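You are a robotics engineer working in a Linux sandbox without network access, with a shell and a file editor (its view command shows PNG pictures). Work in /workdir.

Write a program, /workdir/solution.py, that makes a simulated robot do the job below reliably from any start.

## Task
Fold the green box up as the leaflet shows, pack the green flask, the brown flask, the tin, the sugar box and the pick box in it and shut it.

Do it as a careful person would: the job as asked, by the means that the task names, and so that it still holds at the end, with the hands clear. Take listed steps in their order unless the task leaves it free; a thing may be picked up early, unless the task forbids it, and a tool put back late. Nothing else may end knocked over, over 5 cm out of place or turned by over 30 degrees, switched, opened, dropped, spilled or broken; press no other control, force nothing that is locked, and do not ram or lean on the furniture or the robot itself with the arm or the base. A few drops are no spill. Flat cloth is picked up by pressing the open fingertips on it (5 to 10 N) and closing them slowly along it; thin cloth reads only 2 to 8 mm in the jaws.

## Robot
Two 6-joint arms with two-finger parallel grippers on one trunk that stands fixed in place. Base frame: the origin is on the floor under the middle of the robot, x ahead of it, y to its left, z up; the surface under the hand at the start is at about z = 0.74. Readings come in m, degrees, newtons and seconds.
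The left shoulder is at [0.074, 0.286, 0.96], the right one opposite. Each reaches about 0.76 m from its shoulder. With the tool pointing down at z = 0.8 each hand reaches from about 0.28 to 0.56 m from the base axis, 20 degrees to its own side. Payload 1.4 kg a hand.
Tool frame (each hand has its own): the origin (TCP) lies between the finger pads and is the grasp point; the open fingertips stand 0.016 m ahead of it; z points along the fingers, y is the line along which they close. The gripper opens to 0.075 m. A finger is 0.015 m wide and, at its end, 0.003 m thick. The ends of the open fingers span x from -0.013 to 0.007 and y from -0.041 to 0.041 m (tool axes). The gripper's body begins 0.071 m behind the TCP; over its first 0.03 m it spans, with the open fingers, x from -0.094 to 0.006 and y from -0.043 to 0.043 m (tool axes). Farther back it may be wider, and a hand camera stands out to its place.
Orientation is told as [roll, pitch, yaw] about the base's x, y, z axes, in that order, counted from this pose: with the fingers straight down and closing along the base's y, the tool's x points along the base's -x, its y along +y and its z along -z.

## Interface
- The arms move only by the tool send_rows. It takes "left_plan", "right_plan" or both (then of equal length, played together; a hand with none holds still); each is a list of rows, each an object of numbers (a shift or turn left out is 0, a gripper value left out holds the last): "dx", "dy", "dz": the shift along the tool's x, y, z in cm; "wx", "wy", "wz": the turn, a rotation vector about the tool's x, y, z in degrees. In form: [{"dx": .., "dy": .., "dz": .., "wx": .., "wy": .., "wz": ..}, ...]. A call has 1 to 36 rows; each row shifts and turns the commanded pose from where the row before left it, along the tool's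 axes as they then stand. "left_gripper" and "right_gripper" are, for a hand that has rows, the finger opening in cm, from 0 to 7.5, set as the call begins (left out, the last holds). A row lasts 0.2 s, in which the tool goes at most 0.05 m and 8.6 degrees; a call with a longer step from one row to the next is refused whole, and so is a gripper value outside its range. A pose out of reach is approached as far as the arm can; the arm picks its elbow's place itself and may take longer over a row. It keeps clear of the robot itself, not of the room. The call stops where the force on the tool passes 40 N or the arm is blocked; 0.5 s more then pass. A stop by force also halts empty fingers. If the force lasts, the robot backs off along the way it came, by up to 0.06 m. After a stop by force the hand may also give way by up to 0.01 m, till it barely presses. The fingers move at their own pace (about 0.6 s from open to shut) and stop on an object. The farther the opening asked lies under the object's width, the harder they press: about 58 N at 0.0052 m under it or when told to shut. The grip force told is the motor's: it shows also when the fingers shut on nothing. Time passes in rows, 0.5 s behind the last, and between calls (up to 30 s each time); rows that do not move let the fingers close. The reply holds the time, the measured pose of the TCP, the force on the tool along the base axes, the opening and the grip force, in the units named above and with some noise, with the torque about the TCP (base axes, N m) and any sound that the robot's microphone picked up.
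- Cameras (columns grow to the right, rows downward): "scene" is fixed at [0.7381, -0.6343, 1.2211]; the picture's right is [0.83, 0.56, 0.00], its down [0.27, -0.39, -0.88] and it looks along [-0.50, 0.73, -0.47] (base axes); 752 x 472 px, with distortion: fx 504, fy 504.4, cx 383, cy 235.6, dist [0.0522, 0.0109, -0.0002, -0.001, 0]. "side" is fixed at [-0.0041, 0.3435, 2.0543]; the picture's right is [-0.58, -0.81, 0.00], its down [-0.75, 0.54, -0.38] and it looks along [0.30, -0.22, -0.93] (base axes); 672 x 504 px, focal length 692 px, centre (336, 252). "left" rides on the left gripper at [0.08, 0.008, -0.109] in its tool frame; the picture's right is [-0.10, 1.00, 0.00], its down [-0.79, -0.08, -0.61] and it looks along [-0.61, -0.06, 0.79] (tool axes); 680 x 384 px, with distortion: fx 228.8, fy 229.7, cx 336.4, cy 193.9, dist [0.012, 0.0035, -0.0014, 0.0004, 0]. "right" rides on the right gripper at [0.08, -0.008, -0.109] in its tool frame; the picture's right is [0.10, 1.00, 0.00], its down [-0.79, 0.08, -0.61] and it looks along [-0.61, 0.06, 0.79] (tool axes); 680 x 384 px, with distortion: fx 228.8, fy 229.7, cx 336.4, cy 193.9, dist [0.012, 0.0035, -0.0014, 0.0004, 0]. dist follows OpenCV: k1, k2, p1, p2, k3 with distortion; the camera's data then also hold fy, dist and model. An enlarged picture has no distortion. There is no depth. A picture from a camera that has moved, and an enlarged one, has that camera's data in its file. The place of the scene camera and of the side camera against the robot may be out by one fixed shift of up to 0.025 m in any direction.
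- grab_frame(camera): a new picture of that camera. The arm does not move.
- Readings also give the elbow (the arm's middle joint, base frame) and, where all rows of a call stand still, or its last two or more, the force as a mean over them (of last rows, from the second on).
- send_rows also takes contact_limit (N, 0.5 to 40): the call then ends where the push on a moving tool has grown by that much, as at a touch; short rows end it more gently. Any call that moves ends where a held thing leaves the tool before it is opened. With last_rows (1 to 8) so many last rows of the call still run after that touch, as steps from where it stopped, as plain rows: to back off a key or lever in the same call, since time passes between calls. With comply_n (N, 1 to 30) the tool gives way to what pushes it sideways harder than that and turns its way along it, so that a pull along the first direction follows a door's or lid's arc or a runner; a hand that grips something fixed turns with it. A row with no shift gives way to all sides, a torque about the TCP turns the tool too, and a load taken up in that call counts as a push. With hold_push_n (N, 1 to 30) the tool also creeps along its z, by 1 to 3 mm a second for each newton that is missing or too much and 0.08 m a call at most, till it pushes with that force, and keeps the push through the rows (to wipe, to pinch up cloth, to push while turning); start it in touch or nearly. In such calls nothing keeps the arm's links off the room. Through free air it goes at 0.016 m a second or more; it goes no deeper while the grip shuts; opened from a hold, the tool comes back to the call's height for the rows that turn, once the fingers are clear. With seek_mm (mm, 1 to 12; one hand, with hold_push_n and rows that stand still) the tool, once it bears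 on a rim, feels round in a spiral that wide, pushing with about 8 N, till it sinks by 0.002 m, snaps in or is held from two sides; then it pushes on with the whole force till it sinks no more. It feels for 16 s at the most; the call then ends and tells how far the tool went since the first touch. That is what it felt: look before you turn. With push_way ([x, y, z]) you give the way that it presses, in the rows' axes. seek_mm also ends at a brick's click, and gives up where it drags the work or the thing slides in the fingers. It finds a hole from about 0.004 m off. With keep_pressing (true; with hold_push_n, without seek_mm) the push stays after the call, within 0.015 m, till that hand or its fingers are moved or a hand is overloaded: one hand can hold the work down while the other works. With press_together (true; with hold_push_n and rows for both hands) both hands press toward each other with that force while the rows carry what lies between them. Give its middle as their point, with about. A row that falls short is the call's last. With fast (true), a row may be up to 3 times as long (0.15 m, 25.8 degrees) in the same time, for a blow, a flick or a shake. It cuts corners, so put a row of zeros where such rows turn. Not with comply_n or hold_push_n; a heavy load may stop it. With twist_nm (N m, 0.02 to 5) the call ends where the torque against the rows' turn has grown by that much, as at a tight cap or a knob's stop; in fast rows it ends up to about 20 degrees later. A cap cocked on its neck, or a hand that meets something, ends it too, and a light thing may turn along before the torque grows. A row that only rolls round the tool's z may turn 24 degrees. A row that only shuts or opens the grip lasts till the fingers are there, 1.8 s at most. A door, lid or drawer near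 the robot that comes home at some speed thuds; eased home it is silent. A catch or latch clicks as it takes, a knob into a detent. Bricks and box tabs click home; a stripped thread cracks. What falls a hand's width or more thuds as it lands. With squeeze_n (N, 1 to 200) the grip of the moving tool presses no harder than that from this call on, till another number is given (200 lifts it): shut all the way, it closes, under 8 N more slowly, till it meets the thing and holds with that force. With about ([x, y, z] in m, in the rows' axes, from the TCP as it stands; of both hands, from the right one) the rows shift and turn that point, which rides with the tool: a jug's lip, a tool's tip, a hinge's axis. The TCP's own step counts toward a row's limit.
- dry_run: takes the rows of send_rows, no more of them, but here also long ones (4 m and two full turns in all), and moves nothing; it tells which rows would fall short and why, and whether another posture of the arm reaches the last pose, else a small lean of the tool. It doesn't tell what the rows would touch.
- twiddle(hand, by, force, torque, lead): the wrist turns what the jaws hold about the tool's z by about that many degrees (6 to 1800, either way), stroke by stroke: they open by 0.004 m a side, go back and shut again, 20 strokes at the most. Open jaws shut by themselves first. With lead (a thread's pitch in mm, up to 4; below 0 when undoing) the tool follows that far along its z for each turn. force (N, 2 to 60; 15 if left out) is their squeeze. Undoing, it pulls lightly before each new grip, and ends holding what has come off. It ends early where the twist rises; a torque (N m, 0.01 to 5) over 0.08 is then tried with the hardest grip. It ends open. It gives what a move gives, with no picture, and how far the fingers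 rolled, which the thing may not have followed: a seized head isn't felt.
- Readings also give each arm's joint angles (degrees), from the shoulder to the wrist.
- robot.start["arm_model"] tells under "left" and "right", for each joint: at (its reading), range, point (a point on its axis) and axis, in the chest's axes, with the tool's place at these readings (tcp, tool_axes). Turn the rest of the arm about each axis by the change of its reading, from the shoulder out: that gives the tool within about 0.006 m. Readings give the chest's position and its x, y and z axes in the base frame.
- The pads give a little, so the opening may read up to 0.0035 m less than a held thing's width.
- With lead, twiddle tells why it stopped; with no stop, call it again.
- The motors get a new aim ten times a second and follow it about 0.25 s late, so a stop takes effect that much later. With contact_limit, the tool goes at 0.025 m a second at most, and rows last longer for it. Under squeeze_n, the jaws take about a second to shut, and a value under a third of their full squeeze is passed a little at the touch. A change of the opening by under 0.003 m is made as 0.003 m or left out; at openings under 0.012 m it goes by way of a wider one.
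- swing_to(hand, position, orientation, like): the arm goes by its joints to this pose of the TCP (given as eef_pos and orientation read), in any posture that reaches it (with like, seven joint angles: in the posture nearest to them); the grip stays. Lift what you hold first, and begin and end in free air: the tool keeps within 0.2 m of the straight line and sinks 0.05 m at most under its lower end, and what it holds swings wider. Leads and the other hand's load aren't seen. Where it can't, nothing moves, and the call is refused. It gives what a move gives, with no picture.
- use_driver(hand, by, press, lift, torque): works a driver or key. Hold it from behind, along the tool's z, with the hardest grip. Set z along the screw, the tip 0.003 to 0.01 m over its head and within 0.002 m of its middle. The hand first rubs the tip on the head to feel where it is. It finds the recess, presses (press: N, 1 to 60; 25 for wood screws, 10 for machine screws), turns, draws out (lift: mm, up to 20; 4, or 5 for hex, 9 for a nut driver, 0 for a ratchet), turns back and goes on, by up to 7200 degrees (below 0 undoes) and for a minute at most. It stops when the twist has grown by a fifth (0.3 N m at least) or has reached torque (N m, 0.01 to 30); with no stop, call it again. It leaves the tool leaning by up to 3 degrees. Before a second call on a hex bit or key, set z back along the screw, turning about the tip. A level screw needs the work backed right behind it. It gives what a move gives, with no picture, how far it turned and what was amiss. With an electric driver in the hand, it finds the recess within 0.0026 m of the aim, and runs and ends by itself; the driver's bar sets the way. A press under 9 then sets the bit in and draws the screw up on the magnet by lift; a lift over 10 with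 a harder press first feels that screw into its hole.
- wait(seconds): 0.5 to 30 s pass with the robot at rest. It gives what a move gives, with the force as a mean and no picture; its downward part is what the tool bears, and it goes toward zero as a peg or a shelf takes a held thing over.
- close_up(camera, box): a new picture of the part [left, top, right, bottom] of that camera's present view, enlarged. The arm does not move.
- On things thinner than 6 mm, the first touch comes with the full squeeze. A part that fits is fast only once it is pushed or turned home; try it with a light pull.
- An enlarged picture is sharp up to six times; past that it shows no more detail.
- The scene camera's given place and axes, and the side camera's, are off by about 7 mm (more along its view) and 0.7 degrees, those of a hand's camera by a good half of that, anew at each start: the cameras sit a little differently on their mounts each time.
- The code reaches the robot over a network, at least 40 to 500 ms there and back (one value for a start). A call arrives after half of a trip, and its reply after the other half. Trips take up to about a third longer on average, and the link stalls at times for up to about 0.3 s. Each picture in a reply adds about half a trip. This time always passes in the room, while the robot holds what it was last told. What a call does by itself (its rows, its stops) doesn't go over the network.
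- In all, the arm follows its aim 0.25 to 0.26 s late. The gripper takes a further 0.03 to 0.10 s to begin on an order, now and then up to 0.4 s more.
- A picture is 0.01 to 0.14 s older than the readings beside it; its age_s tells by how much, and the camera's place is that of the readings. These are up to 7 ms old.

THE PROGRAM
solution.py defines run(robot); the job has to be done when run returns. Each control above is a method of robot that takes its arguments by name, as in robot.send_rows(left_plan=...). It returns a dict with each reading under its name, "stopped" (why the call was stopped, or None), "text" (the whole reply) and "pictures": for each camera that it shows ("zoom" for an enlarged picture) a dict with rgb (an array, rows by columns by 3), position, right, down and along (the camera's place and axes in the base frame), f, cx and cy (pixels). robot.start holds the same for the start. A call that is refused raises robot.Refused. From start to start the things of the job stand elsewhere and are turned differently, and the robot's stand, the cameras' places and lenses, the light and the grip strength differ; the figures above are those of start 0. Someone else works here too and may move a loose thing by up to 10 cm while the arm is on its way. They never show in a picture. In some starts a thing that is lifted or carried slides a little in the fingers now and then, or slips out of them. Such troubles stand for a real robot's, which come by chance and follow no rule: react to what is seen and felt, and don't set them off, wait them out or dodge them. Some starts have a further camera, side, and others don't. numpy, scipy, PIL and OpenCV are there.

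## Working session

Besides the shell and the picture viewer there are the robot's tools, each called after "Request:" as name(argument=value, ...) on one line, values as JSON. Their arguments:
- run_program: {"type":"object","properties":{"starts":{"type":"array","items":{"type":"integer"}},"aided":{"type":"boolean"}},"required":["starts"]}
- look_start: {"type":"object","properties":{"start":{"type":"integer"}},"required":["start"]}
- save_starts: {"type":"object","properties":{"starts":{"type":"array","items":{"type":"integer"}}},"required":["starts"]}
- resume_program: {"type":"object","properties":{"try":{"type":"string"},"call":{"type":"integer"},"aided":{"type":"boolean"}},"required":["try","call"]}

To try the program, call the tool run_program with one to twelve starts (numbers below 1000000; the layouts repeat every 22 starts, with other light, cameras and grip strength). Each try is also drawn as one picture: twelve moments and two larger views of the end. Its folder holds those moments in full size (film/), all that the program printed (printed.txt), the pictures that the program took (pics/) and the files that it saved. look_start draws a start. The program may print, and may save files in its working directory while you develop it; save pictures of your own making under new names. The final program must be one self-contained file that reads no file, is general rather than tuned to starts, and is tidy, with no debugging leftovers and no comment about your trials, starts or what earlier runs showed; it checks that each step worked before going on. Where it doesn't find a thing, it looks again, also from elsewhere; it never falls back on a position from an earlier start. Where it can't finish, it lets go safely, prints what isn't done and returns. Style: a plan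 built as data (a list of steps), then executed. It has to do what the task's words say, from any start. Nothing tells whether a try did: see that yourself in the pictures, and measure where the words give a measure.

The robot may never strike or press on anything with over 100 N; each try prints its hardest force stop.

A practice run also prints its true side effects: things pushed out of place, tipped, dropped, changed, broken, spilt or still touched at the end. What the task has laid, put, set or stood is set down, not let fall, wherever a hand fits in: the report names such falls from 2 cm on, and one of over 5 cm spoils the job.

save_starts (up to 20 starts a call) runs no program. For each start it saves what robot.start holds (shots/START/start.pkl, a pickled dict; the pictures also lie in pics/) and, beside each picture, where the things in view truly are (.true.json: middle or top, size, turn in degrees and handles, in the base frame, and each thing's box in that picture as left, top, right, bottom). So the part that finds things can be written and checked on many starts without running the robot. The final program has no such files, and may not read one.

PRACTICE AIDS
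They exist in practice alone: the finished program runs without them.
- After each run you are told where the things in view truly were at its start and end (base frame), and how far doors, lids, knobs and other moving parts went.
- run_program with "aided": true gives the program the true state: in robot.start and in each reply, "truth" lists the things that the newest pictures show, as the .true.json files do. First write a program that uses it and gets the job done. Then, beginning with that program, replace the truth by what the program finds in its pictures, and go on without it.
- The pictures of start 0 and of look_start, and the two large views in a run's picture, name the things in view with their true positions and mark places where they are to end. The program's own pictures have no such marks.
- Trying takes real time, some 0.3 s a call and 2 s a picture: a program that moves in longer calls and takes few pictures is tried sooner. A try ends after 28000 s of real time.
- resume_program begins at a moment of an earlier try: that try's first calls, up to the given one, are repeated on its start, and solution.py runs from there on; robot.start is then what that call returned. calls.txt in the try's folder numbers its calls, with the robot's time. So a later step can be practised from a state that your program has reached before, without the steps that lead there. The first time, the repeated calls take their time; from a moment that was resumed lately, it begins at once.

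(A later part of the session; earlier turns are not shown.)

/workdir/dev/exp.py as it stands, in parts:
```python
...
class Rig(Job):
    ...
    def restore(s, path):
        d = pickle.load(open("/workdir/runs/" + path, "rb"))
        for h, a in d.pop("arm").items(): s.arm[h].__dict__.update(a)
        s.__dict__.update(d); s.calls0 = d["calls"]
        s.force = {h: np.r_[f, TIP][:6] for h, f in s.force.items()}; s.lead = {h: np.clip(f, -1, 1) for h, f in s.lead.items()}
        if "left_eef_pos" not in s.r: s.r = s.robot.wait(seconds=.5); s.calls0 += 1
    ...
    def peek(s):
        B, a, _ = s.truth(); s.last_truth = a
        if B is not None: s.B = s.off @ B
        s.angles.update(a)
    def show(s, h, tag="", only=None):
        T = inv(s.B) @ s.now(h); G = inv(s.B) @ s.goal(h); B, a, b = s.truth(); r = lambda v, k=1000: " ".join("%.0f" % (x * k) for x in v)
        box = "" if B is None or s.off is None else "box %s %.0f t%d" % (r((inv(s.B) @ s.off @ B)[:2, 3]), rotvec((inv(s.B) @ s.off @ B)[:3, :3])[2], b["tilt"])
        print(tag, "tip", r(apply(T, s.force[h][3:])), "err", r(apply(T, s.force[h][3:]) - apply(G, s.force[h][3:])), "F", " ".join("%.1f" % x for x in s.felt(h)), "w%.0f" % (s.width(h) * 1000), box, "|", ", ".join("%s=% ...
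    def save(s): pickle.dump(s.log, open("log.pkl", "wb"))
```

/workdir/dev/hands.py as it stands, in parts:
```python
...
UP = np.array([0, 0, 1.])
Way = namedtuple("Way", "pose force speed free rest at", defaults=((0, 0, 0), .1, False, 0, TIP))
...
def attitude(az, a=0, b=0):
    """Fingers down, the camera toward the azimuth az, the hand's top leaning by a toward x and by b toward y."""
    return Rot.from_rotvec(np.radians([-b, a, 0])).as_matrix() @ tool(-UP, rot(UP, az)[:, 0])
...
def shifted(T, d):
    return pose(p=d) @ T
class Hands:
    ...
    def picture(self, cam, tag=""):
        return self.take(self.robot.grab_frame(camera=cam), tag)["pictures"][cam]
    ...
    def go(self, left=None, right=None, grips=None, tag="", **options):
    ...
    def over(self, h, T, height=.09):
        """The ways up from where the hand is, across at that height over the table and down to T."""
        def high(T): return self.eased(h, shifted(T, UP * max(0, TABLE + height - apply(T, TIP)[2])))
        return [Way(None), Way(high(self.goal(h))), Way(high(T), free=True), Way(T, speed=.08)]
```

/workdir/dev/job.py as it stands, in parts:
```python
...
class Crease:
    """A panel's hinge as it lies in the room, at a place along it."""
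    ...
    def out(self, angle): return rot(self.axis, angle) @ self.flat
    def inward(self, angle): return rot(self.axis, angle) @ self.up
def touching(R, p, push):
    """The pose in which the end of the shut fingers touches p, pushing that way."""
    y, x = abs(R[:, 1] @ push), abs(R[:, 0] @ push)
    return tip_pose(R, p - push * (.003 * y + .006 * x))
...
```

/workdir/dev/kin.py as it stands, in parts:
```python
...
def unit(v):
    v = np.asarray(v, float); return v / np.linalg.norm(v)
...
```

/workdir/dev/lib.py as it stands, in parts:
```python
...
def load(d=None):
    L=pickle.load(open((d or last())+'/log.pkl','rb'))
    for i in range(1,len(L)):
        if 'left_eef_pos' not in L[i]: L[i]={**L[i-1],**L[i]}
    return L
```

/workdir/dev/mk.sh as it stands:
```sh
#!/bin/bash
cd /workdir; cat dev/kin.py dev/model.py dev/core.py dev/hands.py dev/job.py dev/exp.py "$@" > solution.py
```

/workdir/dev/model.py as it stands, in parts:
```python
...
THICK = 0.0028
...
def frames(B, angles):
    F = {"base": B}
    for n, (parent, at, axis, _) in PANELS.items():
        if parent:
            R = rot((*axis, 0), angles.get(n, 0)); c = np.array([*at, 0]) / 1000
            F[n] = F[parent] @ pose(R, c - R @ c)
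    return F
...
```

```bash
cd /workdir && cat dev/job.py dev/exp.py dev/e3.py dev/e4.py
```

```text
def lean_pose(h, p, tilt, spin=0, lean=0):
    e = unit((np.asarray(p) - [.06, .3 if h == "left" else -.3, 0]) * [1, 1, 0])
    return tip_pose(rot(np.cross(e, UP), tilt) @ rot(e, lean) @ rot(UP, spin) @ tool(-UP, -e), p)
PARK = {"left": tip_pose(attitude(200), (.3, .45, .92)), "right": tip_pose(attitude(180), (.33, -.3, .95))}
class Crease:
    """A panel's hinge as it lies in the room, at a place along it."""
    def __init__(self, F, name, along):
        parent, at, axis, _ = PANELS[name]; R = F[parent][:3, :3]
        a = np.array([*axis, 0.]); d = np.cross(UP, a); c = np.array([*at, 0]) / 1000
        self.length = ((OUTLINE[name] - c) @ d).max()
        self.at = apply(F[parent], np.where(a != 0, along, c)); self.flat, self.up, self.axis = R @ d, R @ UP, R @ a
    def out(self, angle): return rot(self.axis, angle) @ self.flat
    def inward(self, angle): return rot(self.axis, angle) @ self.up
def touching(R, p, push):
    """The pose in which the end of the shut fingers touches p, pushing that way."""
    y, x = abs(R[:, 1] @ push), abs(R[:, 0] @ push)
    return tip_pose(R, p - push * (.003 * y + .006 * x))
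class Job(Hands):
    def __init__(self, robot):
        super().__init__(robot); self.angles = {}
    def see_flat(self, h):
        pic = self.picture(h, "cal"); C = self.camera(h)
        X, _ = find_blank(pic, C, self.B)
        if X is None: return
        C2, n, total = fit_camera(pic, frames(self.B, {}), self.B @ X, reaches=(6, 4, 3))
        if n > 60 and n > .55 * total: self.arm[h].learn(self.q(h), C2)
        print("cal", h, n, total, np.round((C2 @ inv(self.arm[h].mount()) - C @ inv(self.arm[h].mount()))[:3, 3] * 1000))
    def find(self):
        P = self.robot.start["pictures"]; self.fixed = {c: P[c] for c in ("scene", "side") if c in P}
        flat = frames(np.eye(4), {})
        X = {c: fit_camera(P[c], flat, find_blank(P[c], cam_pose(P[c]))[0], reaches=(6, 4, 3))[0] for c in ("left", "scene")}
        B = level(cam_pose(P["scene"]) @ inv(X["scene"])); tip = (B @ X["left"] @ inv(cam_mount("left")))[:3, 3]
        B[:2, 3] += (read_pose(self.r, "left")[:3, 3] - tip)[:2]; self.B = B
        self.arm["left"].learn(self.q("left"), B @ X["left"])
    def calibrate(self, h, views):
        for u, v, z, spin, lean, tilt in views:
            self.go(**{h: Way(lean_pose(h, apply(self.B, (u, v, z)), tilt, spin, lean), free=True, rest=1)}); self.see_flat(h)
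    def drag(self, to, press=20):
        G = tip_pose(attitude(180), (0, -.05, .0014)); down = -press * UP
        pull = down + press * .5 * unit((to @ G - self.B @ G)[:3, 3])
        self.go(self.over("left", shifted(self.B @ G, .01 * UP)) + [Way(self.B @ G, speed=.03), Way(None, down, rest=1)], grips={"left": .075})
        self.go([Way(None, pull), Way(to @ G, pull, .06, rest=1), Way(None, down), Way(None), Way(shifted(to @ G, .06 * UP))]); self.B = to
    def hold(self, h, at, att, force=20):
        T = self.B @ tip_pose(attitude(*att), (*at, .0014))
        self.go(**{h: self.over(h, shifted(T, .012 * UP)) + [Way(T, speed=.03), Way(None, -force * UP, rest=1)]}, grips={h: 0})
    def park(self, h):
        self.go(**{h: self.over(h, PARK[h])[:3]})
    def pinch(self, h, name, along, att, peak=36, press=22, push=4, length=None, height=.09):
        """Takes the flat panel between its edge and its crease and rolls it up a little."""
        c = Crease(frames(self.B, self.angles), name, along); R = self.B[:3, :3] @ attitude(*att); L = length or c.length
        s = np.sign(R[:, 1] @ c.flat); w = L + .001; wide = min(.075, w + .018); down = -press * UP - c.flat * push
        def edge(roll, gap, z=0): return tip_pose(rot(c.axis, roll) @ R, c.at + c.flat * (L + gap) + UP * (z - THICK / 2), s * wide / 2)
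        def at(roll, z=0): return tip_pose(rot(c.axis, roll) @ R, c.at - c.flat * .003 + UP * (THICK / 2 + z), -s * (w + .002) / 2)
        def bear(k, w): return (0, -s * k * w / 2, TIP[2])
        self.go(**{h: self.over(h, edge(-4, .01, .012), height) + [Way(None)]}, grips={h: wide}); self.show(h, "hover", [name])
        self.go(**{h: [Way(edge(-4, .01), speed=.025), Way(None, -2 * UP, at=bear(-1, wide)), Way(edge(-3, -.002), -2 * UP - 3 * c.flat, .03, rest=1, at=bear(-1, wide))]}); self.show(h, "slid", [name])
        self.go(**{h: [Way(None, down, rest=1, at=bear(.3, wide))]}); self.show(h, "press", [name])
        self.go(**{h: Way(at(-2.3), down, at=bear(.6, w))}, grips={h: w}); self.show(h, "close %.0f" % self.r[h + "_gripper_force"], [name])
        self.go(**{h: [Way(at(r), down, at=bear(1, w)) for r in np.linspace(0, peak, 7)]}); self.show(h, "roll %.0f" % self.r[h + "_gripper_force"], [name])
        self.go(**{h: [Way(at(peak, .005), at=bear(1, w))]})
        self.go(**{h: [Way(at(peak, .01)), Way(at(peak / 2, .03)), Way(at(0, .04))]}, grips={h: .075}); self.show(h, "off", [name])
        self.angles[name] = 15
    def sweep(self, h, name, along, att, angles, need=3.5, cap=7, extra=0, length=None, height=.09, w=.075, only=None):
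        """Pushes the raised panel round its crease with the inside of one finger."""
        c = Crease(frames(self.B, self.angles), name, along); R = self.B[:3, :3] @ attitude(*att); start = self.angles[name]; L = length or c.length
        y = np.sign(R[:, 1] @ c.flat) * w / 2 if w else -np.sign(R[:, 1] @ c.flat) * .003; tip = (0, y, TIP[2]); depth = min(.013, L * np.sin(np.radians(start)))
        def at(a, gap=0):
            if a < 89: return tip_pose(R, c.at + c.out(a) * L + c.flat * (gap + .001) - UP * depth, y)
            return tip_pose(R, c.at + c.out(a) * (L - .012) - c.inward(a) * (THICK / 2 + gap), y)
        def force(a, f): return c.inward(a) * f * min(1, .2 + (a - start) / 50) - c.out(a) * np.interp(a, (45, 80), (3.5, 0))
        self.go(**{h: self.over(h, shifted(at(start, .009), .012 * UP), height)}, grips={h: w}); self.settle(h)
        ways = [Way(at(start, .009), speed=.04), Way(at(start), force(start, need), .03, at=tip)]; last = start
        for end in angles:
            self.go(**{h: ways + [Way(at(a), force(a, need), .05, at=tip) for a in np.linspace(last, end, int((end - last) / 15) + 2)[1:]]}); last = end; ways = []
            self.show(h, "sweep %d" % end, only or [name])
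            if end >= 90: need = np.clip(self.felt(h) @ c.inward(end) + (extra if end == angles[-2] else 0), 1, cap)
        back = np.linspace(last, 90, 4)[1:]
        self.go(**{h: [Way(at(a, .002), force(a, need) * (a - 90) / (last - 90), .06, at=tip) for a in back] + [Way(at(90, .015)), Way(shifted(at(90, .015), .04 * UP))]}); self.show(h, "free", only or [name])
        self.angles[name] = max(last - 64, last / 2)
    def turn_ear(self, h, name, att, peak=155, radius=.046, need=1.3):
        side = name.split()[0]; s = 1 if side == "far" else -1
        c = Crease(frames(self.B, {side: 92}), name, s * .1194); R = self.B[:3, :3] @ attitude(*att); start = min(self.angles.get(name, 0), 80)
        def at(a, gap=0):
            n = c.inward(a); body = THICK / 2 + .013 * abs(R[:, 1] @ n) + .006 * abs(R[:, 0] @ n)
            return self.eased(h, tip_pose(R, (c.at + c.out(a) * radius - n * (body + gap)) * [1, 1, 0] + UP * (TABLE + .014)))
        self.go(**{h: self.over(h, at(start, .022))}, grips={h: 0})
        for first, end in ((start, 45), (45, 90), (90, peak)):
            self.go(**{h: [Way(at(a), c.inward(a) * need, .05) for a in np.linspace(first, end, 5)]}); self.show(h, "ear %d" % end, [name, side])
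        self.go(**{h: [Way(at(a, g), speed=.06) for a, g in ((peak - 20, .002), (peak - 40, .004), (peak - 60, .008), (peak - 70, .012))] + [Way(self.eased(h, shifted(at(peak - 70, .012), .06 * UP)))]}); self.show(h, "free", [name, side])
        self.angles[name] = peak - 60
def true_name(n): return n[10:].replace("left", "far").replace("right", "near").replace("lid wing", "wing").replace("lid flap", "flap").replace(" side", "").replace("wall top", "top").replace(" wall", "")
class Rig(Job):
    calls0 = 0; off = None
    def mark(s, name):
        d = {k: v for k, v in s.__dict__.items() if k not in ("robot", "log", "r")}; d["arm"] = {h: a.__dict__ for h, a in s.arm.items()}; d["calls"] = s.calls0 + len(s.log)
        pickle.dump(d, open("ck_%s.pkl" % name, "wb")); print("ck", name, d["calls"])
    def restore(s, path):
        d = pickle.load(open("/workdir/runs/" + path, "rb"))
        for h, a in d.pop("arm").items(): s.arm[h].__dict__.update(a)
        s.__dict__.update(d); s.calls0 = d["calls"]
        s.force = {h: np.r_[f, TIP][:6] for h, f in s.force.items()}; s.lead = {h: np.clip(f, -1, 1) for h, f in s.lead.items()}
        if "left_eef_pos" not in s.r: s.r = s.robot.wait(seconds=.5); s.calls0 += 1
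    def zoom(s, P, size, tag="v", cam="scene"):
        p = s.fixed[cam]; H, W = p["rgb"].shape[:2]; P = apply(s.B, P)
        c = project(p, P); k = size * p["f"] / np.linalg.norm(P - p["position"]) / 2
        b = [max(0, c[0] - k * W / H), max(0, c[1] - k), min(W, c[0] + k * W / H), min(H, c[1] + k)]
        return s.take(s.robot.close_up(camera=cam, box=[int(v) for v in b]), tag)["pictures"]["zoom"]
    def truth(s):
        T = (s.log[-1] if s.log else s.r).get("truth", []); b = [t for t in T if t["name"] == "green box"]
        return (pose(rot(UP, b[0]["yaw"] + 180), (*b[0]["centre"][:2], .7414)) if b else None), {true_name(t["name"]): t["now"] for t in T if "now" in t}, (b[0] if b else None)
    def peek(s):
        B, a, _ = s.truth(); s.last_truth = a
        if B is not None: s.B = s.off @ B
        s.angles.update(a)
    def show(s, h, tag="", only=None):
        T = inv(s.B) @ s.now(h); G = inv(s.B) @ s.goal(h); B, a, b = s.truth(); r = lambda v, k=1000: " ".join("%.0f" % (x * k) for x in v)
        box = "" if B is None or s.off is None else "box %s %.0f t%d" % (r((inv(s.B) @ s.off @ B)[:2, 3]), rotvec((inv(s.B) @ s.off @ B)[:3, :3])[2], b["tilt"])
        print(tag, "tip", r(apply(T, s.force[h][3:])), "err", r(apply(T, s.force[h][3:]) - apply(G, s.force[h][3:])), "F", " ".join("%.1f" % x for x in s.felt(h)), "w%.0f" % (s.width(h) * 1000), box, "|", ", ".join("%s=%.0f" % (k, v) for k, v in sorted(a.items()) if (k in only if only else abs(v) > 2)))
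    def save(s): pickle.dump(s.log, open("log.pkl", "wb"))
def run(robot):
    g = Rig(robot)
    try:
        g.find(); g.off = g.B @ inv(g.truth()[0])
        g.calibrate("left", [(-.06, .05, .12, 0, 0, 15), (0, -.05, .1, 60, 0, 10)])
        to = pose(p=(np.clip(g.B[0, 3] - .04, .375, .43), .36, g.B[2, 3]))
        g.drag(to); g.picture("side"); g.peek(); print("B", g.B[:3, 3], rotvec(g.B[:3, :3]))
        g.calibrate("left", [(-.06, .05, .12, 0, 0, 15), (.1, -.02, .1, 85, 0, 10), (-.1, -.05, .1, 85, 0, 10), (.0, -.1, .1, -75, 20, 10), (0.1, -.2, .1, 0, -25, 35)])
        g.park("left")
        g.calibrate("right", [(-.08, -.3, .14, 0, 0, 25), (-.03, -.25, .1, 70, 0, 30), (0, -.2, .1, -70, 15, 35), (0, -.15, .1, 0, -20, 45)])
        g.mark("cal")
        for name, at, hatt, att in (("far", (-.06, -.17), (330, -7, -14), (270, -10, 0)), ("near", (0, -.17), (180, -21, -21), (270, 10, 10))):
            g.park("left"); g.hold("right", at, hatt); g.picture("side"); g.peek()
            g.lift("left", name, -.05, att); g.peek()
            g.sweep("left", name, -.05, att, .042, (60, 100, 135, 145)); g.go(g.over("left", g.goal("left"))[:2]); g.picture("left", "v"); g.peek()
        g.mark("sides")
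    finally: g.save()
def run(robot):
    g = Rig(robot)
    try:
        g.restore("024_start0/ck_sides.pkl")
        for name, att, at, hatt in (("far front ear", (270, 0, 0), None, None), ("near front ear", (270, 0, 0), None, None), ("far back ear", (110, -10, 15), (-.05, -.25), (330, 0, 0)), ("near back ear", (90, 0, 15), (0, -.26), (210, -7, -14))):
            if at: g.hold("right", at, hatt)
            g.picture("side"); g.peek(); g.turn_ear("left", name, att); g.park("left")
        g.picture("side"); g.peek(); g.show("left"); g.mark("ears"); g.zoom((0, 0, .02), .25)
    finally: g.save()
```

```bash
cd /workdir && cat dev/e5.py dev/e2.py dev/plan.py dev/mock.py dev/lib.py dev/v.py; ls runs | tail -8; ls runs/025_start0 start0/pics; cat runs/025_start0/printed.txt | tail -30
```

```text
def run(robot):
    global FRICTION
    FRICTION = FRICTION * 1e-6
    g = Rig(robot); out = []
    for x, y, z, a in ((.3, .3, .86, 0), (.26, .3, .8, 0), (.33, .3, .8, 0), (.42, .3, .82, 0), (.5, .3, .86, 0), (.55, .3, .92, -35), (.4, .3, .9, 20)):
        T = {h: tip_pose(attitude(180, a, 0), (x, y * (1.4 if h == "left" else -1.4), z + .02)) for h in HANDS}
        q0 = {h: ik(h, T[h])[0] for h in HANDS}
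        for k, s in enumerate((0, 1, -1, 1, -1)):
            d = s * np.array([2, 2.5, -2.5, 2.5, 2, 2])
            try: g.go(*[Way(g.arm[h].true_pose(q0[h] + d), free=True, rest=int(k > 2) * 3) for h in HANDS])
            except Trouble as e: print(e); continue
            if k:
                for h in HANDS: out.append((h, x, s, k, g.q(h), ik(h, g.cmd[h])[0] - g.q(h), gravity_load(h, g.q(h))[3]))
    pickle.dump(out, open("fr.pkl", "wb"))
def run(robot):
    g = Rig(robot); g.restore("/workdir/runs/007_start0/ck_hover.pkl")
    try:
        B = g.B; h = "left"; off = B @ inv(true_B(g))
        def P(beta, w, ua=.090, z=.0014):
            R = rot((0, -1, 0), beta) @ tool((0, 0, -1), (0, 1, 0))
            s = np.sign(R[0, 1])
            return B @ tip_pose(R, (ua, 0, z), y=-s * w / 2)
        def down(f, y): return {h: np.r_[0, 0, -f, 0, y * np.sign(tool((0, 0, -1), (0, 1, 0))[0, 1]), .016]}
        for sq, f in ((4, 10), (7, 14), (12, 20)):
            g.move(left=P(-2.5, .075, z=.012), grips={h: .075}, loads=down(0, 0)); g.settle(h)
            g.move(left=P(-2.5, .075), speed=.03); g.move(loads=down(f, -.02), hold=3); g.show(h, "press")
            g.move(left=P(-2.5, .069), grips={h: .055}, squeeze_n=sq, hold=2, loads=down(f, -.03)); g.show(h, "close")
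            g.move(left=[P(10, .066), P(22, .058)], turn=20, loads=down(f, -.03)); g.show(h, "roll"); g.zoom("scene", apply(B, (.14, 0, .01)), .12, "v")
            if angle(g, "far side") > 10: break
            g.move(left=P(0, .075, z=.02), loads=down(0, 0), grips={h: .075}); B = off @ true_B(g)
        for beta, w in [(28, .045), (28, .03), (28, .02), (28, .012), (38, .012), (45, .012)]:
            g.move(left=P(beta, w, ua=.094), grips={h: w}, speed=.04, turn=15, loads=down(6, -w / 2), squeeze_n=20); g.show(h, "%d %.3f" % (beta, w))
            if w in (.045, .02) or beta == 45: g.zoom("scene", apply(B, (.12, 0, .02)), .14, "v")
        g.move(left=P(0, .02, ua=.095), grips={h: .02}); g.show(h, "back")
        g.move(left=P(0, .075), grips={h: .075}, loads=down(0, 0)); g.show(h, "open")
        g.move(left=P(0, .075, z=.09)); g.show(h, "up"); g.zoom("scene", apply(B, (.12, 0, .03)), .2, "v")
        for i in range(2): g.take(robot.wait(seconds=10)); g.show(h, "wait")
    finally: g.save()
"""Offline: clearance model of the arms, to choose attitudes."""
exec(open('/workdir/dev/lib.py').read())
from scipy.spatial.distance import cdist
import itertools, functools
@functools.lru_cache(None)
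def hand_spheres(h, w):
    S = []; w = w * 1000
    for s in (-1, 1):
        for z in (1.5, 10, 20, 30, 41, 52, 66):
            t = np.interp(z, (0, 30, 52, 62), (3, 12, 18, 26)); x0 = np.interp(z, (0, 41, 56, 62), (-7, -48, -72, -94)); r = min(t / 2, 7)
            for x in np.linspace(6 - r, x0 + r, int((6 - x0) / 12) + 2):
                for y in {r, t - r}: S.append((x, s * (w / 2 + y), 16 - z, r))
        S += [(x, s * (w / 2 + 20), -62, 10) for x in (-4, -20, -36)]
    S += [(x, y, -80, 10) for x in np.linspace(-4, -84, 5) for y in (-33, -11, 11, 33)] + [(-84, 0, -100, 14)]
    S += [(-44, 0, z, 29) for z in (-105, -130, -155, -180)] + [(80, 8 if h == "left" else -8, -109, 16), (55, 0, -112, 7), (35, 0, -112, 7), (15, 0, -112, 7)]
    return np.array(S) / 1000
def spheres(h, T, w=0):
    q, m = ik(h, T); S = hand_spheres(h, w); _, P, A = fk(h, q, True)
    out = np.cross(A[3], P[4] - P[3]); out /= np.linalg.norm(out); out *= np.sign(out @ (P[3] - P[2]) + 1e-9) if 0 else 1
    a5 = A[4] * (1 if h == "left" else -1)
    arm = [(*(P[4] + a5 * .063), .038), (*(P[4] * .4 + P[3] * .6 + a5 * .045), .035)] + [(*(P[3] * t + P[2] * (1 - t)), .04) for t in np.linspace(0, 1, 6)] + [(*(P[1] * t + P[2] * (1 - t)), .04) for t in np.linspace(.2, 1, 5)]
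    return np.vstack([np.column_stack([apply(T, S[:, :3]), S[:, 3]]), arm]), q, m
def gap(A, B): return (cdist(A[:, :3], B[:, :3]) - A[:, 3:] - B[:, 3]).min()
def plate_gap(S):
    S = S[:-5]; d = np.maximum(np.abs(S[:, :3] - [0, 0, .89]) - [.15, .45, .03], 0)
    return (np.linalg.norm(d, axis=1) - S[:, 3]).min()
@functools.lru_cache(None)
def panel_points(n):
    o = OUTLINE[n]; g = np.array([(u, v, 0) for u in np.arange(o[:, 0].min(), o[:, 0].max(), .012) for v in np.arange(o[:, 1].min(), o[:, 1].max(), .012)])
    return np.vstack([g[inside(o, g)], S_POINT[S_PANEL == list(PANELS).index(n)]])
def box_spheres(B, angles, skip=()):
    F = frames(B, angles); P = np.vstack([apply(F[n], panel_points(n)) for n in PANELS if n not in skip])
    P = P[P[:, 2] > TABLE + .008]
    return np.column_stack([P, np.full(len(P), .0014)]) if len(P) else np.array([[9, 9, 9, 0.]])
def attitude(az, a=0, b=0):
    return Rot.from_rotvec(np.radians([-b, a, 0])).as_matrix() @ tool((0, 0, -1), (np.cos(np.radians(az)), np.sin(np.radians(az)), 0))
def tip_pose(R, p, y=0, x=0): return pose(R, np.asarray(p, float) - R @ (x, y, .016))
def score(h, att, pts, B, w=0):
    """-> joint margin (deg; elbow counted from 32), plate gap mm, table gap of the body mm, spheres"""
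    out = [spheres(h, B @ tip_pose(attitude(*att), p), w) for p in pts]
    m = min(min(o[2], o[1][2] - 32 + 8) for o in out); S = [o[0] for o in out]
    body = min((s[:, 2] - s[:, 3])[np.linalg.norm(s[:, :3] - apply(B, p), axis=1) > .065].min() for s, p in zip(S, pts)) - TABLE
    return m, min(plate_gap(s) for s in S) * 1000, body * 1000, np.vstack(S)
BS = [pose(p=(x, .36, .7414)) for x in (.37, .43)]
def search(h, pts, azs, As, Bs, w=0, need=6):
    res = []
    for att in itertools.product(azs, As, Bs):
        r = []
        for B in BS:
            r.append(score(h, att, pts, B, w))
            if r[-1][0] < need or r[-1][1] < 22 or r[-1][2] < 15: break
        else: res.append((att, min(x[0] for x in r), min(x[1] for x in r), [x[3] for x in r]))
    return res
def pair(pushers, holders, n=4):
    out = []
    for p in pushers:
        for at, k in holders:
            g = min(gap(a, b) for a, b in zip(p[3], k[3])) * 1000
            out.append((min(g, 55) + .5 * min(p[1], 20) + .5 * min(k[1], 20) - .35 * np.hypot(*p[0][1:]) - .2 * np.hypot(*k[0][1:]), p[0], round(p[1]), round(p[2]), at, k[0], round(k[1]), round(g)))
    for o in sorted(out, reverse=True)[:n]: print("  push", o[1], "margin", o[2], "plate", o[3], "| hold", o[4], o[5], "margin", o[6], "gap", o[7])
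"""Ideal robot, to catch crashes and reach problems: mock.py RUN_DIR [log index] ; env A="far=20,..." sets the truth angles, BOX=x,y"""
import sys, os, runpy
exec(open('/workdir/dev/lib.py').read())
if sys.argv[1].startswith('shots'): L=[pickle.load(open(sys.argv[1]+'/start.pkl','rb'))]
else: L=load(sys.argv[1])
k=int(sys.argv[2]) if len(sys.argv)>2 else len(L)
NAMES=["right side","left side","front wall","wall top","inner wall","back wall","lid","lid flap"]+[s+p for s in("left ","right ") for p in("front ear","back ear","lid wing")]
class R:
    class Refused(Exception): pass
    def __init__(s):
        s.start=dict(L[min(k,len(L))-1]); s.cmd={h:read_pose(s.start,h) for h in HANDS}; s.r=dict(s.start); s.n=0; s.rows=0
        s.pics={c:p for l in L[:k] for c,p in l['pictures'].items()}
        T={t['name']:dict(t) for l in L[:k] for t in l.get('truth',[])}
        T.setdefault('green box',dict(name='green box',centre=[.371,.251,.741],yaw=-179,tilt=0))
        for n in NAMES:
            T.setdefault('green box '+n,dict(name='green box '+n,now=0))
            if T['green box '+n]['now']<5: T['green box '+n]['now']=float(os.environ.get('A',0)) if 'side' in n or 'wing' in n or 'flap' in n else 0
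        s.start['truth']=list(T.values()); T={k:dict(v) for k,v in T.items()}
        if os.environ.get('BOX'): T['green box']['centre']=[*eval(os.environ['BOX']),.741]; T['green box']['yaw']=180
        s.r['truth']=[]
    def put(s,h): s.r[h+'_eef_pos']=list(s.cmd[h][:3,3]); s.r[h+'_orientation']=list(Rot.from_matrix(s.cmd[h][:3,:3]@DOWN).as_euler('xyz',degrees=True))
    def send_rows(s,**a):
        s.n+=1; s.rows+=len(a.get('left_plan') or a['right_plan'])
        for h in HANDS:
            for r in a.get(h+'_plan',[]):
                d=[r.get(x,0) for x in('dx','dy','dz','wx','wy','wz')]
                assert np.linalg.norm(d[:3])<=5 and np.linalg.norm(d[3:])<=8.6,d
                s.cmd[h]=nudge(s.cmd[h],np.r_[np.array(d[:3])/100,np.radians(d[3:])])
            s.put(h)
            if h+'_gripper' in a: s.r[h+'_gripper_width']=a[h+'_gripper']/100
        return dict(s.r,pictures={},stopped=None,text='')
    def dry_run(s,**a): return dict(text="")
    def wait(s,seconds): return dict(s.r,pictures={},stopped=None)
    def grab_frame(s,camera):
        p=dict(s.pics.get(camera) or next(iter(s.pics.values()))); p['rgb']=p['rgb']*0; p.pop('green',0)
        return dict(pictures={camera:p},stopped=None,truth=s.r['truth'])
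    def close_up(s,camera,box): return dict(pictures={'zoom':next(iter(s.pics.values()))},stopped=None,truth=s.r['truth'])
os.makedirs('/tmp/mock',exist_ok=True); os.chdir('/tmp/mock')
import io, contextlib
buf=io.StringIO(); r=R(); t0=time.time()
try:
    with contextlib.redirect_stdout(buf): runpy.run_path('/workdir/solution.py')['run'](r)
finally:
    print('mock calls',r.n,'rows',r.rows,'cpu %.0f'%(time.time()-t0),'| last:',buf.getvalue().splitlines()[-1:])
import os, sys
for f in ('kin','model','core'): exec(open('/workdir/dev/%s.py'%f).read())
def sheet(ims, cols, name, k=1):
    ims=[cv2.resize(i,None,fx=k,fy=k,interpolation=cv2.INTER_AREA) for i in ims]
    h=max(i.shape[0] for i in ims); w=max(i.shape[1] for i in ims); rows=-(-len(ims)//cols)
    M=np.zeros((rows*h,cols*w,3),np.uint8)
    for j,i in enumerate(ims): M[j//cols*h:j//cols*h+i.shape[0], j%cols*w:j%cols*w+i.shape[1]]=i
    cv2.imwrite('/workdir/pics/%s.png'%name,M[:,:,::-1])
def true_box(l):
    b=[t for t in l["truth"] if t["name"]=="green box"][0]
    return pose(rot([0,0,1], b["yaw"] + 180), (*b["centre"][:2], .7414))
def last(k=1):
    import glob
    return sorted(glob.glob('/workdir/runs/*'))[-k]
def load(d=None):
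    L=pickle.load(open((d or last())+'/log.pkl','rb'))
    for i in range(1,len(L)):
        if 'left_eef_pos' not in L[i]: L[i]={**L[i-1],**L[i]}
    return L
exec(open('/workdir/dev/lib.py').read())
tag=sys.argv[1] if len(sys.argv)>1 else 'v'; cols=int(sys.argv[2]) if len(sys.argv)>2 else 3; k=float(sys.argv[3]) if len(sys.argv)>3 else .6
L=load(sys.argv[4] if len(sys.argv)>4 else None); ims=[]
for l in L:
    if l['tag'].startswith(tag):
        for p in l['pictures'].values():
            im=(255*(p['rgb']/255.)**.75).astype(np.uint8); cv2.putText(im,l['tag'],(5,25),0,.8,(255,255,0),2); ims.append(im)
sheet(ims,cols,'v',k)
020_start0
021_start0
022_start0
023_start0
023_start12
023_start19
024_start0
025_start0
runs/025_start0:
calls.txt
ck_ears.pkl
film
film.png
log.pkl
pics
printed.txt
solution.py

start0/pics:
000_left.json
000_left.png
000_right.json
000_right.png
000_scene.json
000_scene.png
000_side.json
000_side.png
ear 45 tip 82 119 14 err -2 -2 1 F -0.7 -0.6 1.3 w0 box 0 0 0 t0 | far=92, far front ear=44
ear 90 tip 60 85 13 err -0 -0 1 F 0.6 -1.3 -1.5 w0 box 0 0 0 t0 | far=78, far front ear=90
ear 155 tip 78 47 15 err 6 3 3 F 0.7 -1.0 -0.3 w0 box 0 0 0 t0 | far=54, far front ear=140
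free tip 65 106 75 err 3 4 2 F -0.1 -0.5 -1.0 w0 box 0 0 0 t0 | far front ear=71
ear 45 tip -87 120 13 err -3 -1 0 F 1.2 -0.9 0.5 w0 box 0 0 0 t0 | near front ear=39
ear 90 tip -64 85 13 err -4 -0 0 F 0.9 -1.6 -2.1 w0 box 0 0 0 t0 | near=87, near front ear=91
ear 155 tip -79 43 12 err -7 -0 -0 F -0.2 -1.0 -1.6 w0 box 0 0 0 t0 | near=64, near front ear=146
free tip -61 106 73 err 1 3 1 F -0.0 -0.6 -0.2 w0 box 0 0 0 t0 | near front ear=74
ear 45 tip 94 -124 27 err 12 -5 14 F 0.0 1.1 -5.6 w0 box 0 0 0 t1 | far=92, far back ear=35
ear 90 tip 61 -88 15 err 1 2 3 F 0.2 1.1 -1.3 w0 box 0 0 0 t0 | far=84, far back ear=101
ear 155 tip 80 -44 16 err 7 -1 4 F 0.7 0.6 -0.3 w0 box 0 0 0 t0 | far=57, far back ear=141
free tip 69 -105 77 err 6 -0 5 F -0.1 -0.1 -1.6 w0 box 0 0 0 t0 | far=55, far back ear=71
ear 45 tip -86 -120 14 err -2 1 1 F 1.4 0.6 -1.9 w0 box 0 0 0 t0 | near=92, near back ear=48
ear 90 tip -64 -85 14 err -4 1 1 F 0.5 1.2 -1.4 w0 box 0 0 0 t0 | near=91, near back ear=107
ear 155 tip -83 -44 13 err -11 -1 0 F 0.2 0.7 -1.7 w0 box 0 0 0 t0 | near=63, near back ear=149
free tip -60 -104 74 err 2 -1 2 F -0.1 0.2 -1.1 w0 box 0 0 0 t0 | near=61, near back ear=76
 tip -93 106 180 err 2 5 1 F 0.1 -0.5 -0.3 w0 box 0 0 0 t0 | far back ear=71, near=61, near back ear=76, near front ear=74
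ck ears 97
```

View /workdir/start0/pics/000_scene.png

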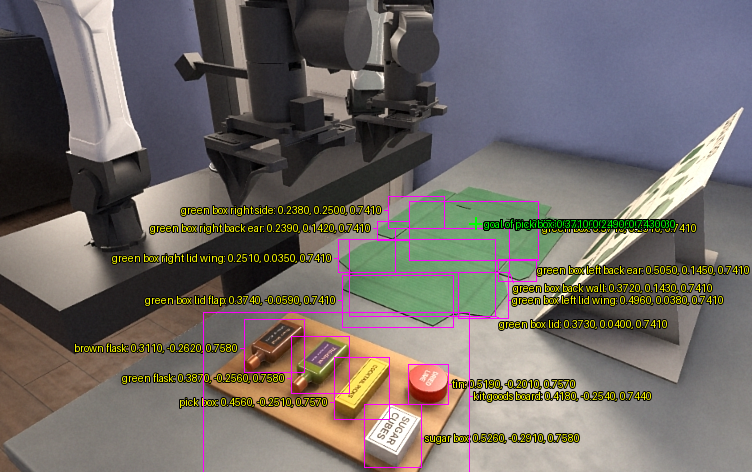

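```bash
cd /workdir && ls runs/025_start0/pics | tail -5; ls pics | head -50; python3 dev/v.py v 1 1.0 runs/025_start0
```

```text
121_side.png
130_side.json
130_side.png
131_zoom.json
131_zoom.png
all_scene.png
all_side.png
fit.png
grip.png
rect.png
v.png
```

View /workdir/pics/v.png

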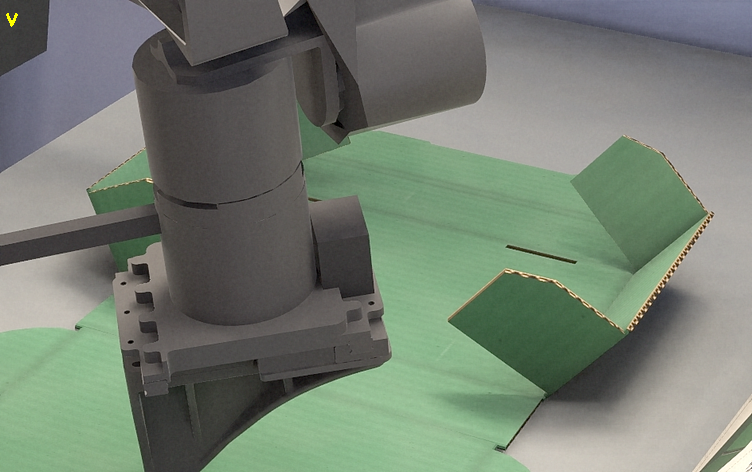

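```bash
cd /workdir && cat runs/015_start0/printed.txt | cut -c1-170 | tail -32; tail -22 runs/015_start0/solution.py | cut -c1-260
```

```text
hold r tip [ -10. -207.    1.] err [-9. -7. -1.] F [-0.3, -1.3, 29.6] w 74.6 0N | box [0.329, 0.25, 0.742] 180.0 t0, far side=26
th 30 F[-0.7 -0.1  1.9] l tip [155.  -0.  11.] err [-1. -0. -4.] F [7.3, -0.3, -2.1] w 0.0 0N | box [0.329, 0.25, 0.742] 180.0 t0, far side=33
th 50 F[-2.5  0.2  2.8] l tip [143.  -2.  28.] err [-1. -2. -2.] F [10.2, -0.5, -1.9] w 0.0 0N | box [0.329, 0.25, 0.746] 180.0 t2, far side=52, lid=2
th 70 F[-3.3  0.1  2.3] l tip [127.  -1.  36.] err [-2. -1. -3.] F [7.8, 0.1, -1.5] w 0.0 0N | box [0.329, 0.25, 0.744] 180.0 t1, far side=72, lid=1
th 90 F[-3.7 -0.1  1.9] l tip [106.  -0.  36.] err [-4. -0. -4.] F [10.4, 0.1, -2.2] w 0.0 0N | box [0.329, 0.25, 0.742] 180.0 t0, far side=95
th 105 F[-3.3 -0.2  0.6] l tip [89.  1. 35.] err [-11.   1.  -5.] F [9.8, -0.6, -1.4] w 0.0 0N | box [0.328, 0.251, 0.742] 180.0 t0, far side=120
th 120 F[-3.1 -0.1 -0.2] l tip [76.  1. 32.] err [-13.   1.  -5.] F [8.5, 0.0, -1.1] w 0.0 0N | box [0.328, 0.251, 0.742] 180.0 t0, far side=135
th 135 F[-3.2  0.  -4.2] l tip [75.  1. 31.] err [-6.  1. -1.] F [8.5, 0.6, 2.6] w 0.0 0N | box [0.328, 0.251, 0.742] 180.0 t0, far back ear=-2, far front ear=-2, far sid
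th 150 F[-2.4  0.1 -7.3] l tip [73.  1. 29.] err [-1.  1.  5.] F [7.7, -0.9, 5.8] w 0.0 0N | box [0.328, 0.251, 0.741] 180.0 t0, far back ear=-6, far front ear=-6, far si
th 165 F[ -1.6  -0.1 -10. ] l tip [76.  1. 22.] err [6. 1. 8.] F [3.0, -0.2, 15.9] w 0.0 0N | box [0.328, 0.251, 0.741] 180.0 t0, far back ear=-12, far front ear=-12, far
th 180 F[ -1.   -0.5 -11.8] l tip [88.  1. 13.] err [20.  1.  9.] F [2.9, 0.9, 15.2] w 0.0 0N | box [0.328, 0.251, 0.741] 180.0 t0, far back ear=-16, far front ear=-15, f
th 180 F[ -1.5  -0.7 -15.6] l tip [88.  1. 10.] err [20.  1.  5.] F [2.8, 1.7, 18.1] w 0.0 0N | box [0.328, 0.251, 0.741] 180.0 t0, far back ear=-16, far front ear=-15, f
checkpoint flat 79
free l tip [137.  -1.  41.] err [-4. -1. -4.] F [6.3, -1.1, -1.6] w 0.0 0N | box [0.328, 0.251, 0.742] 180.0 t0, far back ear=-3, far front ear=-3, far side=83
wait l tip [137.   1.  42.] err [-5.  1. -3.] F [4.7, -0.8, -1.4] w 0.0 0N | box [0.328, 0.251, 0.742] 180.0 t0, far back ear=-3, far front ear=-3, far side=83
held l tip [89. -1. 12.] err [21. -1.  8.] F [2.0, 0.6, 14.1] w 0.0 0N | box [0.328, 0.251, 0.741] 180.0 t0, far back ear=-13, far front ear=-13, far side=142
free l tip [138.  -1.  42.] err [-3. -1. -3.] F [5.6, -1.2, -2.0] w 0.0 0N | box [0.328, 0.251, 0.742] 180.0 t0, far back ear=-4, far front ear=-3, far side=84
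        g.move(left=B @ tip_pose(R0, (.13, 0, .07))); 
        p = apply(B, (0, -.2, .0014)); g.swing(right=lean_pose("right", p + [0, 0, .05], 15, 30), grips={"right": .075})
        g.move(right=lean_pose("right", p, 15, 30), left=B @ tip_pose(R0, (.175, 0, .06)), speed=.05, grips={"left": 0}); g.move(loads={"right": [0, 0, -22, 0, 0, .016]}, hold=2); g.show("right", "hold")
        def S(th, F):
            t = np.radians(th); n = np.array([np.sin(t), 0, -np.cos(t)]); e = np.array([np.cos(t), 0, np.sin(t)])
            p = e * L + (.004, 0, -.011) if th < 90 else e * .040 + n * .0044
            return dict(left=B @ tip_pose(rot((0, 1, 0), np.interp(th, (30, 90, 130), (10, 10, 0))) @ R0, p + (H, 0, 0)), loads={h: np.r_[B[:3, :3] @ (-n * F), 0, 0, .016]})
        g.move(left=B @ tip_pose(rot((0, 1, 0), 10) @ R0, (.17, 0, .01))); g.settle(h)
        def back():
            g.move(left=B @ tip_pose(R0, (H + .035, 0, .045)), loads={h: np.zeros(6)}, speed=.05); g.show(h, "free")
        for th, F in ((30, 1), (50, 3), (70, 3.5), (90, 4), (105, 4.5), (120, 5), (135, 5.5), (150, 6), (165, 7), (180, 8), (180, 14)):
            g.move(**S(th, F), hold=1, speed=.05); g.show(h, "th %d F%s" % (th, np.round(felt(g, h), 1)))
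            if th in (90, 150, 180): g.zoom("scene", apply(B, (.07, 0, .03)), .22, "v")
        g.mark("flat")
        for th in (160, 140, 115, 90): g.move(**S(th, (th - 90) / 20), speed=.05, hold=0)
        back(); g.zoom("scene", apply(B, (.07, 0, .03)), .22, "v")
        g.take(robot.wait(seconds=30)); g.show(h, "wait")
        for th in (90, 115, 140, 160, 180): g.move(**S(th, (th - 90) / 12), speed=.05, hold=0)
        g.take(robot.wait(seconds=30)); g.show(h, "held")
        for th in (160, 140, 115, 90): g.move(**S(th, (th - 90) / 20), speed=.05, hold=0)
        back()
    finally: g.save()
```

```bash
cd /workdir && python3 - <<'E'
import json
t=json.load(open('shots/0/pics/000_scene.true.json'))
for x in (t if isinstance(t,list) else t.get('things',t)):
    print(json.dumps(x)[:420])
E
```

```text
{"name": "green box", "centre": [0.371, 0.251, 0.741], "size": [0.213, 0.163, 0.003], "yaw": -179.0, "tilt": 0, "foot_top_z": [0.74, 0.743], "box": [409, 201, 538, 260]}
{"name": "green flask", "centre": [0.387, -0.256, 0.758], "size": [0.094, 0.04, 0.02], "yaw": -86.0, "tilt": 0, "foot_top_z": [0.748, 0.768], "box": [291, 336, 349, 393]}
{"name": "green box inside", "top": [0.371, 0.249, 0.743], "size": [0.186, 0.126], "yaw": -179.0}
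{"name": "brown flask", "centre": [0.311, -0.262, 0.758], "size": [0.094, 0.04, 0.02], "yaw": -86.0, "tilt": 0, "foot_top_z": [0.748, 0.768], "box": [244, 319, 304, 372]}
{"name": "tin", "centre": [0.519, -0.201, 0.757], "size": [0.049, 0.049, 0.019], "yaw": -86.0, "tilt": 0, "foot_top_z": [0.748, 0.767], "box": [408, 364, 448, 404]}
{"name": "sugar box", "centre": [0.526, -0.291, 0.758], "size": [0.056, 0.04, 0.02], "yaw": -86.0, "tilt": 0, "foot_top_z": [0.748, 0.768], "box": [364, 404, 421, 467]}
{"name": "pick box", "centre": [0.456, -0.251, 0.757], "size": [0.085, 0.028, 0.018], "yaw": -86.0, "tilt": 0, "foot_top_z": [0.748, 0.766], "box": [334, 357, 389, 419]}
{"name": "green box right lid wing", "centre": [0.251, 0.035, 0.741], "handles": [[0.234, 0.022, 0.741]], "moves": "turns", "axis": [-0.01, 1.0, 0.0], "pivot": [0.271, 0.039, 0.741], "now": 0.0, "shut_open": [90.0, 0.0], "box": [338, 239, 395, 272]}
{"name": "green box lid", "centre": [0.373, 0.04, 0.741], "moves": "turns", "axis": [-1.0, -0.01, 0.0], "pivot": [0.372, 0.116, 0.741], "now": 0.0, "shut_open": [90.0, 0.0], "box": [349, 239, 495, 316]}
{"name": "green box right back ear", "centre": [0.239, 0.142, 0.741], "handles": [[0.244, 0.119, 0.741]], "moves": "turns", "axis": [-1.0, -0.01, 0.0], "pivot": [0.238, 0.171, 0.741], "now": 0.0, "shut_open": [90.0, 0.0], "box": [377, 221, 409, 240]}
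{"name": "green box back wall", "centre": [0.372, 0.143, 0.741], "moves": "turns", "axis": [-1.0, -0.01, 0.0], "pivot": [0.372, 0.169, 0.741], "now": -0.0, "shut_open": [90.0, 0.0], "box": [395, 228, 509, 272]}
{"name": "green box lid flap", "centre": [0.374, -0.059, 0.741], "handles": [[0.374, -0.074, 0.741]], "moves": "turns", "axis": [-1.0, -0.01, 0.0], "pivot": [0.374, -0.037, 0.741], "now": 0.0, "shut_open": [90.0, 0.0], "box": [342, 275, 453, 327]}
{"name": "kit goods board", "centre": [0.418, -0.254, 0.744], "size": [0.17, 0.29, 0.008], "yaw": -86.0, "tilt": 0, "foot_top_z": [0.74, 0.748], "box": [203, 312, 469, 477]}
{"name": "green box right side", "centre": [0.238, 0.25, 0.741], "moves": "turns", "axis": [-0.01, 1.0, 0.0], "pivot": [0.264, 0.25, 0.741], "now": 0.0, "shut_open": [90.0, 0.0], "box": [388, 196, 444, 228]}
{"name": "green box left lid wing", "centre": [0.496, 0.038, 0.741], "handles": [[0.512, 0.026, 0.741]], "moves": "turns", "axis": [0.01, -1.0, 0.0], "pivot": [0.475, 0.041, 0.741], "now": 0.0, "shut_open": [90.0, 0.0], "box": [458, 272, 508, 318]}
{"name": "green box left back ear", "centre": [0.505, 0.145, 0.741], "handles": [[0.495, 0.122, 0.741]], "moves": "turns", "axis": [-1.0, -0.01, 0.0], "pivot": [0.506, 0.174, 0.741], "now": 0.0, "shut_open": [90.0, 0.0], "box": [498, 259, 536, 281]}
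```

```bash
cd /workdir && cat > dev/e6.py <<'E'
def iron(g, h, name, along, att, r, F, top=137, r2=None, run=0):
    c = Crease(frames(g.B, g.angles), name, along); R = g.B[:3, :3] @ attitude(*att); start = g.angles[name]
    def at(a, gap=0, r=r): return touching(R, c.at + c.out(a) * r - c.inward(a) * (THICK / 2 + gap), c.inward(a))
    g.go(**{h: g.over(h, at(start, .012, .04), .07)}, grips={h: 0})
    ways = [Way(at(a, 0, .04), c.inward(a) * 3.5 * (a - start) / 60, .06) for a in np.linspace(start, top, 6)]
    press = unit(c.inward(top) - UP * .8) * F
    if r != .04: ways.append(Way(at(top), c.inward(top) * 6, .04))
    g.go(**{h: ways}); g.show(h, "top", [name])
    g.go(**{h: [Way(at(top), press, rest=2)] + ([Way(shifted(at(top), c.axis * run), press, .04), Way(at(top), press, .04)] if run else [])}); g.show(h, "press r%.0f F%.0f" % (r * 1000, F), [name, name + " front ear"])
    g.go(**{h: [Way(at(top, 0, .04), c.inward(top) * 3.5)] + [Way(at(a, .002, .04), c.inward(a) * 3.5 * (a - 90) / 47, .06) for a in (120, 105, 90)] + [Way(at(80, .018, .04), rest=2)]}); g.show(h, "free", [name, name + " front ear"]); g.peek()
def run(robot):
    g = Rig(robot)
    try:
        g.restore("024_start0/ck_sides.pkl"); g.picture("side"); g.peek()
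        for r, F, run in ((.04, 8, 0), (.04, 15, 0), (.04, 24, 0), (.02, 12, 0), (.02, 24, 0), (.012, 24, 0), (.015, 20, .04)):
            iron(g, "left", "far", .0, (270, 0, 0), r, F, run=run)
    finally: g.save()
E
bash dev/mk.sh dev/e6.py; python3 dev/mock.py runs/024_start0
```

```text
mock calls 28 rows 239 cpu 1 | last: ['free tip 149 2 26 err 13 2 -9 F 1.6 -1.2 -9.7 w0  | ']
```

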